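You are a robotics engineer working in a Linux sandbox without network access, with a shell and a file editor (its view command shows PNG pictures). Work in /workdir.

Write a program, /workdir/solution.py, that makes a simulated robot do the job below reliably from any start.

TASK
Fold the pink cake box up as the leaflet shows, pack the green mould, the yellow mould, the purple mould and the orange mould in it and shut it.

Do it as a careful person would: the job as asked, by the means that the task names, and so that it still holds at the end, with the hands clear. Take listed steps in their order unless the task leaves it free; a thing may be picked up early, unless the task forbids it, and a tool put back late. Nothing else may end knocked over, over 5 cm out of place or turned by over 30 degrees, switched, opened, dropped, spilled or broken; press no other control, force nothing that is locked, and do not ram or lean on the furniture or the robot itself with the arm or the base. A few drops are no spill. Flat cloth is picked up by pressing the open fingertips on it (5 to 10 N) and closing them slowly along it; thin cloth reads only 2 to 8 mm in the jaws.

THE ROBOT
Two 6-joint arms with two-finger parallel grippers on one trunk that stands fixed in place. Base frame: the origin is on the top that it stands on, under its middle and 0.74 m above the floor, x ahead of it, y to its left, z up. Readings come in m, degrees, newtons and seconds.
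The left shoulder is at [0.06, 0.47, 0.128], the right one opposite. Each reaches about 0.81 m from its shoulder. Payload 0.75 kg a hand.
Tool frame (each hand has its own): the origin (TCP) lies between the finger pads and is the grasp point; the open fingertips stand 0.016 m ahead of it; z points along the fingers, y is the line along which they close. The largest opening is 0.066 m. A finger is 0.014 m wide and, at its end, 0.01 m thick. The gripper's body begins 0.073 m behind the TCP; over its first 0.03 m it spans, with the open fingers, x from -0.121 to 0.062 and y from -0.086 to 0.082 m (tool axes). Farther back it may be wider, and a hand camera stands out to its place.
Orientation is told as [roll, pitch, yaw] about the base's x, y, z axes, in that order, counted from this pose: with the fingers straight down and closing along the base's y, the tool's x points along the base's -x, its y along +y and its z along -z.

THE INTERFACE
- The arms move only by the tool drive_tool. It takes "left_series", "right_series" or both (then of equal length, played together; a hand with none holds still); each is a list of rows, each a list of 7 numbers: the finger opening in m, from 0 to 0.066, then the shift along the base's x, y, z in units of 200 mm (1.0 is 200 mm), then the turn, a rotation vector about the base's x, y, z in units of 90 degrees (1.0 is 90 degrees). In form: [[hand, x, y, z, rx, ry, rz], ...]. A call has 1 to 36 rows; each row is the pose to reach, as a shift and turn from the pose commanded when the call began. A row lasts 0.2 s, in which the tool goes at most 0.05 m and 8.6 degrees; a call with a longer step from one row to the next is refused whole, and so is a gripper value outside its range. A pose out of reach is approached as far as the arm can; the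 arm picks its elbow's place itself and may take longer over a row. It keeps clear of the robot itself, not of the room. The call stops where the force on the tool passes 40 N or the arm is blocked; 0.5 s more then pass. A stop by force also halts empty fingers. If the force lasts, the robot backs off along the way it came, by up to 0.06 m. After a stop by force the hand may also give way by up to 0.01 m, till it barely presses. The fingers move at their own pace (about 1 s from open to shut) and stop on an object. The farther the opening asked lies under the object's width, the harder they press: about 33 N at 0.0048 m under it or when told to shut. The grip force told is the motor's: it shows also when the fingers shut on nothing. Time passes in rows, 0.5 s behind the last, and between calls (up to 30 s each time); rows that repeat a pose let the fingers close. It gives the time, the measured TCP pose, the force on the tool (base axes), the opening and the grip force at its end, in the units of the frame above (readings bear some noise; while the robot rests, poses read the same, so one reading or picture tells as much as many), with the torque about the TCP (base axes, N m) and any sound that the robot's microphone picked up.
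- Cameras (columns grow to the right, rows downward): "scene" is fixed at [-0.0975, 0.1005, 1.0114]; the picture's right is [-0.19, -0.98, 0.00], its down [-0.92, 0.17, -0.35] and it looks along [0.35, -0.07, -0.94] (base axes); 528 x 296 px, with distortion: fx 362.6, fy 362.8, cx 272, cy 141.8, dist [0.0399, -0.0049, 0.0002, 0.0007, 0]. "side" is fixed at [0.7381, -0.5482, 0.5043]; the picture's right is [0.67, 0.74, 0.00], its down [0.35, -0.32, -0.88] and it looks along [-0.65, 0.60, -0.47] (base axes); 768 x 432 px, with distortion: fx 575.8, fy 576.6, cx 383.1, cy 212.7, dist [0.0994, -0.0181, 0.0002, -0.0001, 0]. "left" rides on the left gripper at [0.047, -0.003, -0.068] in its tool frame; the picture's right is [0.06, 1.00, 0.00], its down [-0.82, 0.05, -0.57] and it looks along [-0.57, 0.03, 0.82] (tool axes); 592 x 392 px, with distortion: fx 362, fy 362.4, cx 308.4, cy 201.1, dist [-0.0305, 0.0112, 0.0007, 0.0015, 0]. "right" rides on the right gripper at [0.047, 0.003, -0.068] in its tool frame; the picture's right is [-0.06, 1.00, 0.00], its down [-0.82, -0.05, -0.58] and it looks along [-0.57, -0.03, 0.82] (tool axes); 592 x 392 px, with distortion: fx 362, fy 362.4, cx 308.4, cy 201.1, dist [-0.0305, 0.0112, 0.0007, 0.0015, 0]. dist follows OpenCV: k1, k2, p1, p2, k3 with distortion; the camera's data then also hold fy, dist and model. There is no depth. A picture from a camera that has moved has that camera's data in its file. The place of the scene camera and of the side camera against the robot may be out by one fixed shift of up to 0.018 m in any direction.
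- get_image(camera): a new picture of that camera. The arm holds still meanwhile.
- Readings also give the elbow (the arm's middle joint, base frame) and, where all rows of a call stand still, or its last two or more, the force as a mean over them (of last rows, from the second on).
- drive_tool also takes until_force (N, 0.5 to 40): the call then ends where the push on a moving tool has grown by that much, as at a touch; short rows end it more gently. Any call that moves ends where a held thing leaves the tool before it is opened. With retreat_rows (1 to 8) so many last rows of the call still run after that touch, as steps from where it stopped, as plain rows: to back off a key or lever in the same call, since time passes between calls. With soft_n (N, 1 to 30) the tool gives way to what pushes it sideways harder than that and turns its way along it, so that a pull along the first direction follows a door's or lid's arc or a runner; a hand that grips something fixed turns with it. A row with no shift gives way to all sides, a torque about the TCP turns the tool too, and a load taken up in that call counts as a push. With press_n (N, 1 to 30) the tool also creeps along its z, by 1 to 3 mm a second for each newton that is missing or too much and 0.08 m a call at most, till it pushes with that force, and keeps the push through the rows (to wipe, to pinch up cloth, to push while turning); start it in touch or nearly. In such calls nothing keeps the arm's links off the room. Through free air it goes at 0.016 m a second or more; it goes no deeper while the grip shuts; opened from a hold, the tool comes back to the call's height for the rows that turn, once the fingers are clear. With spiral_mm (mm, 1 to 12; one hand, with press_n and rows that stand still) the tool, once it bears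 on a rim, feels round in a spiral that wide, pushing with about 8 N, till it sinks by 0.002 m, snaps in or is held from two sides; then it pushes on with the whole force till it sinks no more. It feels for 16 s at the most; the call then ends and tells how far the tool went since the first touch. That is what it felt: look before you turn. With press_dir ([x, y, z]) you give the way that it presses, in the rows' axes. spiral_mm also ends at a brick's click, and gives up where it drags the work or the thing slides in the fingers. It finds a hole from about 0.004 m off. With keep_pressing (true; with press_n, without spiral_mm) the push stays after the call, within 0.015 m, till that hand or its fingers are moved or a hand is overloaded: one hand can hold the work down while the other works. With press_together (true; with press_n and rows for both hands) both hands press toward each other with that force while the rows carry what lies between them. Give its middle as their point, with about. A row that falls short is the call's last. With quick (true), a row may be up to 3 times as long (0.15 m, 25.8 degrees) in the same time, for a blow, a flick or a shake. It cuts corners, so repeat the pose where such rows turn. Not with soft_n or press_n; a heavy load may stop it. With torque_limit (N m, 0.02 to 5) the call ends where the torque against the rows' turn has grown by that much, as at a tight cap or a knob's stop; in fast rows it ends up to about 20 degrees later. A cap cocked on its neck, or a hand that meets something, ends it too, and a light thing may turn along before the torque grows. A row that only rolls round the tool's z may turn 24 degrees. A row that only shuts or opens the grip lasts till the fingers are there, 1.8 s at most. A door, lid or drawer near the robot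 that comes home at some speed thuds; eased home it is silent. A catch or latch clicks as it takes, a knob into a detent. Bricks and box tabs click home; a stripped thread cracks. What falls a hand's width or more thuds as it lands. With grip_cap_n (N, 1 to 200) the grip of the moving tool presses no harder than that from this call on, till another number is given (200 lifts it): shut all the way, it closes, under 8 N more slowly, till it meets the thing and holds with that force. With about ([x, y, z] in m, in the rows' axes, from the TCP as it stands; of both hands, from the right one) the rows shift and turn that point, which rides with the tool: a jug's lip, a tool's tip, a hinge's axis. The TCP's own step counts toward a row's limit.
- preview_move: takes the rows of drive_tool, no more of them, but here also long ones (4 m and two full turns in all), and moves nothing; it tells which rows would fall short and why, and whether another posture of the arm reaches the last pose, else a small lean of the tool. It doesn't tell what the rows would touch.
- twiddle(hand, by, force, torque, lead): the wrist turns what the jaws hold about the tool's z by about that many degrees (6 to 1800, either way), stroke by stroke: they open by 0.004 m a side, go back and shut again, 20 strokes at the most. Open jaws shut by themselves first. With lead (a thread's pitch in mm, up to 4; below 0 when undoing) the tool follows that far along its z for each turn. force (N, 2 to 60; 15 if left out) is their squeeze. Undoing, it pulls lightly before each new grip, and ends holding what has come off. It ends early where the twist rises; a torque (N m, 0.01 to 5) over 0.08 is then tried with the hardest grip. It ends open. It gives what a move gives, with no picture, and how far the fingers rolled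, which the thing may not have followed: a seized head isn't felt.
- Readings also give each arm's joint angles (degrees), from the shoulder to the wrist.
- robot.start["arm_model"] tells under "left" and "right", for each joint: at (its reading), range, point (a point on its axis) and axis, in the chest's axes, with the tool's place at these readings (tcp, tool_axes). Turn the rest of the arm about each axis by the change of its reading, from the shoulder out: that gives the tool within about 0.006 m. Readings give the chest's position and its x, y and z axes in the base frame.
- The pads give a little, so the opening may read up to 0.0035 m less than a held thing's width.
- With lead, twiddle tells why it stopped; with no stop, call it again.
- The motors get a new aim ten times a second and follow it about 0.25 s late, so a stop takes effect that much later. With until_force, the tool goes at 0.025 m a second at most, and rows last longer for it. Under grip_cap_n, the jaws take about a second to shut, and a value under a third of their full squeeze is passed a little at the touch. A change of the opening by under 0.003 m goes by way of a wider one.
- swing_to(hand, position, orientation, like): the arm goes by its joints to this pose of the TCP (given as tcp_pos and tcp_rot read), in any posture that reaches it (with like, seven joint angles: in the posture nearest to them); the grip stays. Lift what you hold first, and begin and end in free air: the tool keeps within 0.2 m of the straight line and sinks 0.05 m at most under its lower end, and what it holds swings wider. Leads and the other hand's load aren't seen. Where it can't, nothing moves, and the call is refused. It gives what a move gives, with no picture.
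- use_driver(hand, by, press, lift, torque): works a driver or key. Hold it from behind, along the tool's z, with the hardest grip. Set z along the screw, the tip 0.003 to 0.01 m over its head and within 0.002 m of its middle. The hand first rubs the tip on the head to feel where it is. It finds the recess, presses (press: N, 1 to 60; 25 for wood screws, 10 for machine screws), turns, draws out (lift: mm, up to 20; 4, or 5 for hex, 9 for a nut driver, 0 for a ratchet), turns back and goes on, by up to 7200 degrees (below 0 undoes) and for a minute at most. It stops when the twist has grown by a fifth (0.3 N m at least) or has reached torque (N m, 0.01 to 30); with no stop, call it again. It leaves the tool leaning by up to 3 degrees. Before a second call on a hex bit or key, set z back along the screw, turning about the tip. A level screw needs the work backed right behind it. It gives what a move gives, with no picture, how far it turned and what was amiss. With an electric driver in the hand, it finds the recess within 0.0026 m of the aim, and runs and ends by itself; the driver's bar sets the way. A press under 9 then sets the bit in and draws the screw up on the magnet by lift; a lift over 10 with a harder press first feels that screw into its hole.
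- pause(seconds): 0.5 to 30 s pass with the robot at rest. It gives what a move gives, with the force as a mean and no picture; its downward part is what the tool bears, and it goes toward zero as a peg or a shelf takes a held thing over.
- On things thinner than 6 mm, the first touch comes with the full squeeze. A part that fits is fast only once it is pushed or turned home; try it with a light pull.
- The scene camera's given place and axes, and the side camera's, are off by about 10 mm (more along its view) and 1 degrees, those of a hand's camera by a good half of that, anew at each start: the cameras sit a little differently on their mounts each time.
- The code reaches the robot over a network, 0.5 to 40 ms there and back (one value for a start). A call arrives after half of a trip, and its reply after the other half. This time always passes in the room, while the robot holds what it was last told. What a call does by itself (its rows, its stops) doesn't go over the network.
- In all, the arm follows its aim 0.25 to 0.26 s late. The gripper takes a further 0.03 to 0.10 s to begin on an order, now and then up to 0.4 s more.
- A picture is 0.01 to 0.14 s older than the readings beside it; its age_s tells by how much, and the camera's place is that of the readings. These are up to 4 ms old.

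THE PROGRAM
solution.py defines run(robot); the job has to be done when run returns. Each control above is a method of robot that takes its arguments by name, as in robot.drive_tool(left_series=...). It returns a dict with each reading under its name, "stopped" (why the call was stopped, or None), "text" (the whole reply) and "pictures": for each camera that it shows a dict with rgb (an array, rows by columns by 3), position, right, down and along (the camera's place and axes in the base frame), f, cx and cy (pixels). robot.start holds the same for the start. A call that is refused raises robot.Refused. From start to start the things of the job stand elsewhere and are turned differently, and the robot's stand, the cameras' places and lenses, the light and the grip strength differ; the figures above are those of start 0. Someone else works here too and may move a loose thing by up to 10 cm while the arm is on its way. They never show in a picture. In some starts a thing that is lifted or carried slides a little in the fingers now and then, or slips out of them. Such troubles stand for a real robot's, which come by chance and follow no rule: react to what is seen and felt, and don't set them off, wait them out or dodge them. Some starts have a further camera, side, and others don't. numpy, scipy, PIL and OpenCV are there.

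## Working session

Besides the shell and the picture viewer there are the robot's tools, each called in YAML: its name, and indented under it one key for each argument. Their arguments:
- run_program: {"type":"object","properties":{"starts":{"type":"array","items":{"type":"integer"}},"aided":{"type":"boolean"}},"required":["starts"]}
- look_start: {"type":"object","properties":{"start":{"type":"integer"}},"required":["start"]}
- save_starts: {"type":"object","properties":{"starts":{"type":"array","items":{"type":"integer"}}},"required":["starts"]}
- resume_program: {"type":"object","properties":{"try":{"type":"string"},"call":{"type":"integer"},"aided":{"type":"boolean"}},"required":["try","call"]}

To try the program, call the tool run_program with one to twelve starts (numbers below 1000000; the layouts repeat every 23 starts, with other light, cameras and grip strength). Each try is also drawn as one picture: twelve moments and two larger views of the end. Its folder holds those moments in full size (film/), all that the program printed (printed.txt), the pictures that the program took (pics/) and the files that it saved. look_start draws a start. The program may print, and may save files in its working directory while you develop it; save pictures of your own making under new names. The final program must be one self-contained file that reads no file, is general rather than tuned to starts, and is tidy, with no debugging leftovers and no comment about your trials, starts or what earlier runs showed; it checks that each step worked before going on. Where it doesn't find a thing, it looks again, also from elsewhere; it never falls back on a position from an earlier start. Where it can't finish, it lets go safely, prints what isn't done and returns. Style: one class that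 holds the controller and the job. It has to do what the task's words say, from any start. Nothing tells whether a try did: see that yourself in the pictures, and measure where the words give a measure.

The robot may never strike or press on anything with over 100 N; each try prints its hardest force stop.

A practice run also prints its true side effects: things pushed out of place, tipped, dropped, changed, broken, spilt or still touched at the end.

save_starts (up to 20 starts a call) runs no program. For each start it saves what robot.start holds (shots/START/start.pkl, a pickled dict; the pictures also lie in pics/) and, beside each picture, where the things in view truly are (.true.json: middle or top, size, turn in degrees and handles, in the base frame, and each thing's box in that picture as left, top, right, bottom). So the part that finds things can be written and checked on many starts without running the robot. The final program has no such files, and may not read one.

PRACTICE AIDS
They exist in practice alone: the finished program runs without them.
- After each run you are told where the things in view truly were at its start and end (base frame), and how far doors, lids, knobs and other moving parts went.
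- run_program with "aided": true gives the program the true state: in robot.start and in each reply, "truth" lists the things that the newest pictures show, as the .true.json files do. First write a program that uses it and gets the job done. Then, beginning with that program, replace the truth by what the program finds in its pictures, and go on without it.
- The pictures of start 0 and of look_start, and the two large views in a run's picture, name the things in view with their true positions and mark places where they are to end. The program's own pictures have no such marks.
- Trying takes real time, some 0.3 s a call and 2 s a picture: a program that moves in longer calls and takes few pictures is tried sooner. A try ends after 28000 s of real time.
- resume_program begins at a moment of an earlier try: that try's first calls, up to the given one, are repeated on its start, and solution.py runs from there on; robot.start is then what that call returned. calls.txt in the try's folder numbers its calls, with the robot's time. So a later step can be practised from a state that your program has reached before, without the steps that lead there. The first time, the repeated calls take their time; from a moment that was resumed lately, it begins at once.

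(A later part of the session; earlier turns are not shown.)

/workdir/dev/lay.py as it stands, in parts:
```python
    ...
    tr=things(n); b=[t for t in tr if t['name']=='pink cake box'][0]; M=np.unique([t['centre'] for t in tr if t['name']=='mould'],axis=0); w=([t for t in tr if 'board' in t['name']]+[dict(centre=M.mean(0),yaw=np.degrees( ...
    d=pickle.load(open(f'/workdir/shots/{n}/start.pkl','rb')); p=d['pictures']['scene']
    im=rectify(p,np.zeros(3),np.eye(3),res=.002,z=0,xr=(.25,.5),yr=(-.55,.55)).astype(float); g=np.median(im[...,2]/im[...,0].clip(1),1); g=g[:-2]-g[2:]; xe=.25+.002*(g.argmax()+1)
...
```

View /workdir/tmp/v.png

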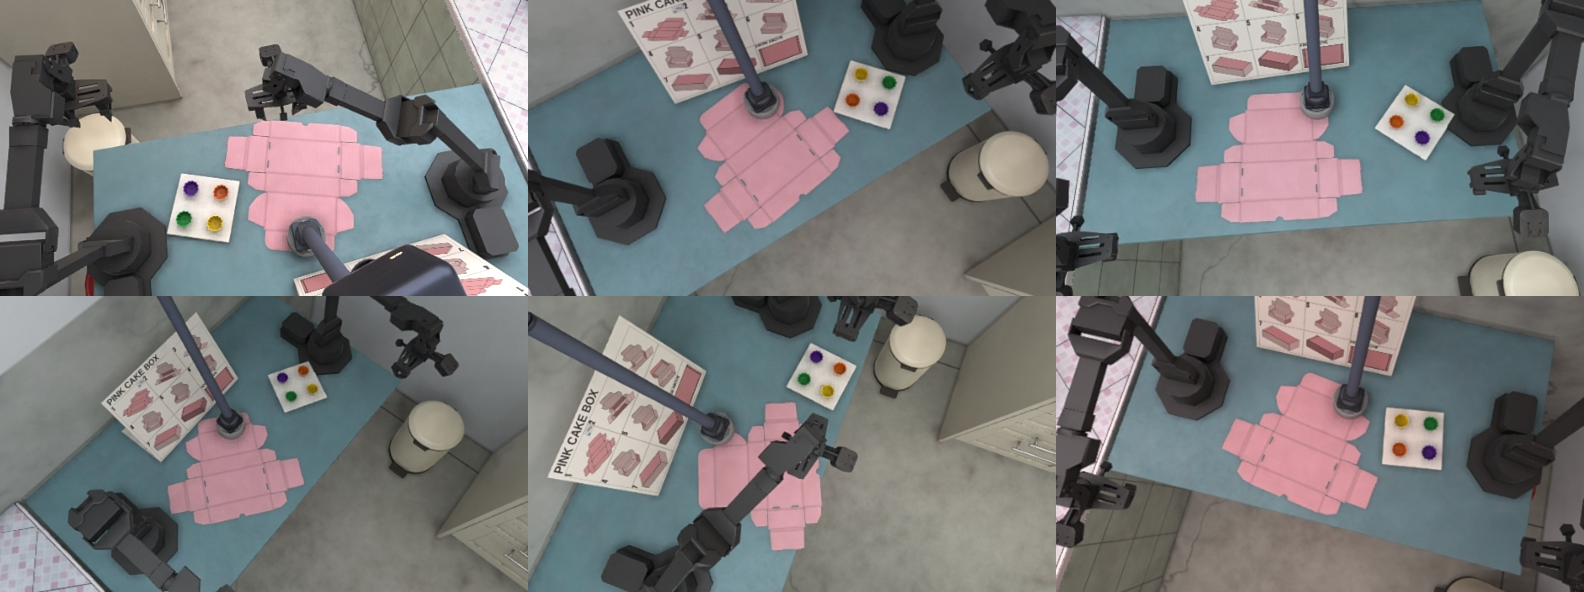

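```bash
cd /workdir/dev; cat > /tmp/a.py <<'E'
import sys; sys.path.insert(0,'/workdir/dev')
from lay import *
rows=[]
for n in(12,11):
    d=pickle.load(open(f'/workdir/shots/{n}/start.pkl','rb'))['pictures']; rows.append(np.hstack([cv2.resize(d['scene']['rgb'],(771,432)),d['side']['rgb']]))
cv2.imwrite('/workdir/tmp/v.png',np.vstack(rows)[...,::-1])
tiles=[]
for n in range(23):
    p=pickle.load(open(f'/workdir/shots/{n}/start.pkl','rb'))['pictures']['scene']
    im=rectify(p,np.zeros(3),np.eye(3),res=.003,z=0,xr=(-.3,.48),yr=(-.45,.33)).copy()
    for x in(-.2,-.1,0,.1,.2,.3,.4): im[int((x+.3)/.003),::4]=(255,255,0)
    im=np.ascontiguousarray(im[::-1,::-1]); cv2.putText(im,str(n),(3,14),0,.5,(255,255,255),2); tiles.append(im)
tiles.append(tiles[0]*0)
cv2.imwrite('/workdir/tmp/w.png',np.vstack([np.hstack(tiles[i:i+6]) for i in range(0,24,6)])[...,::-1])
E
python3 /tmp/a.py
```

```text
(no output)
```

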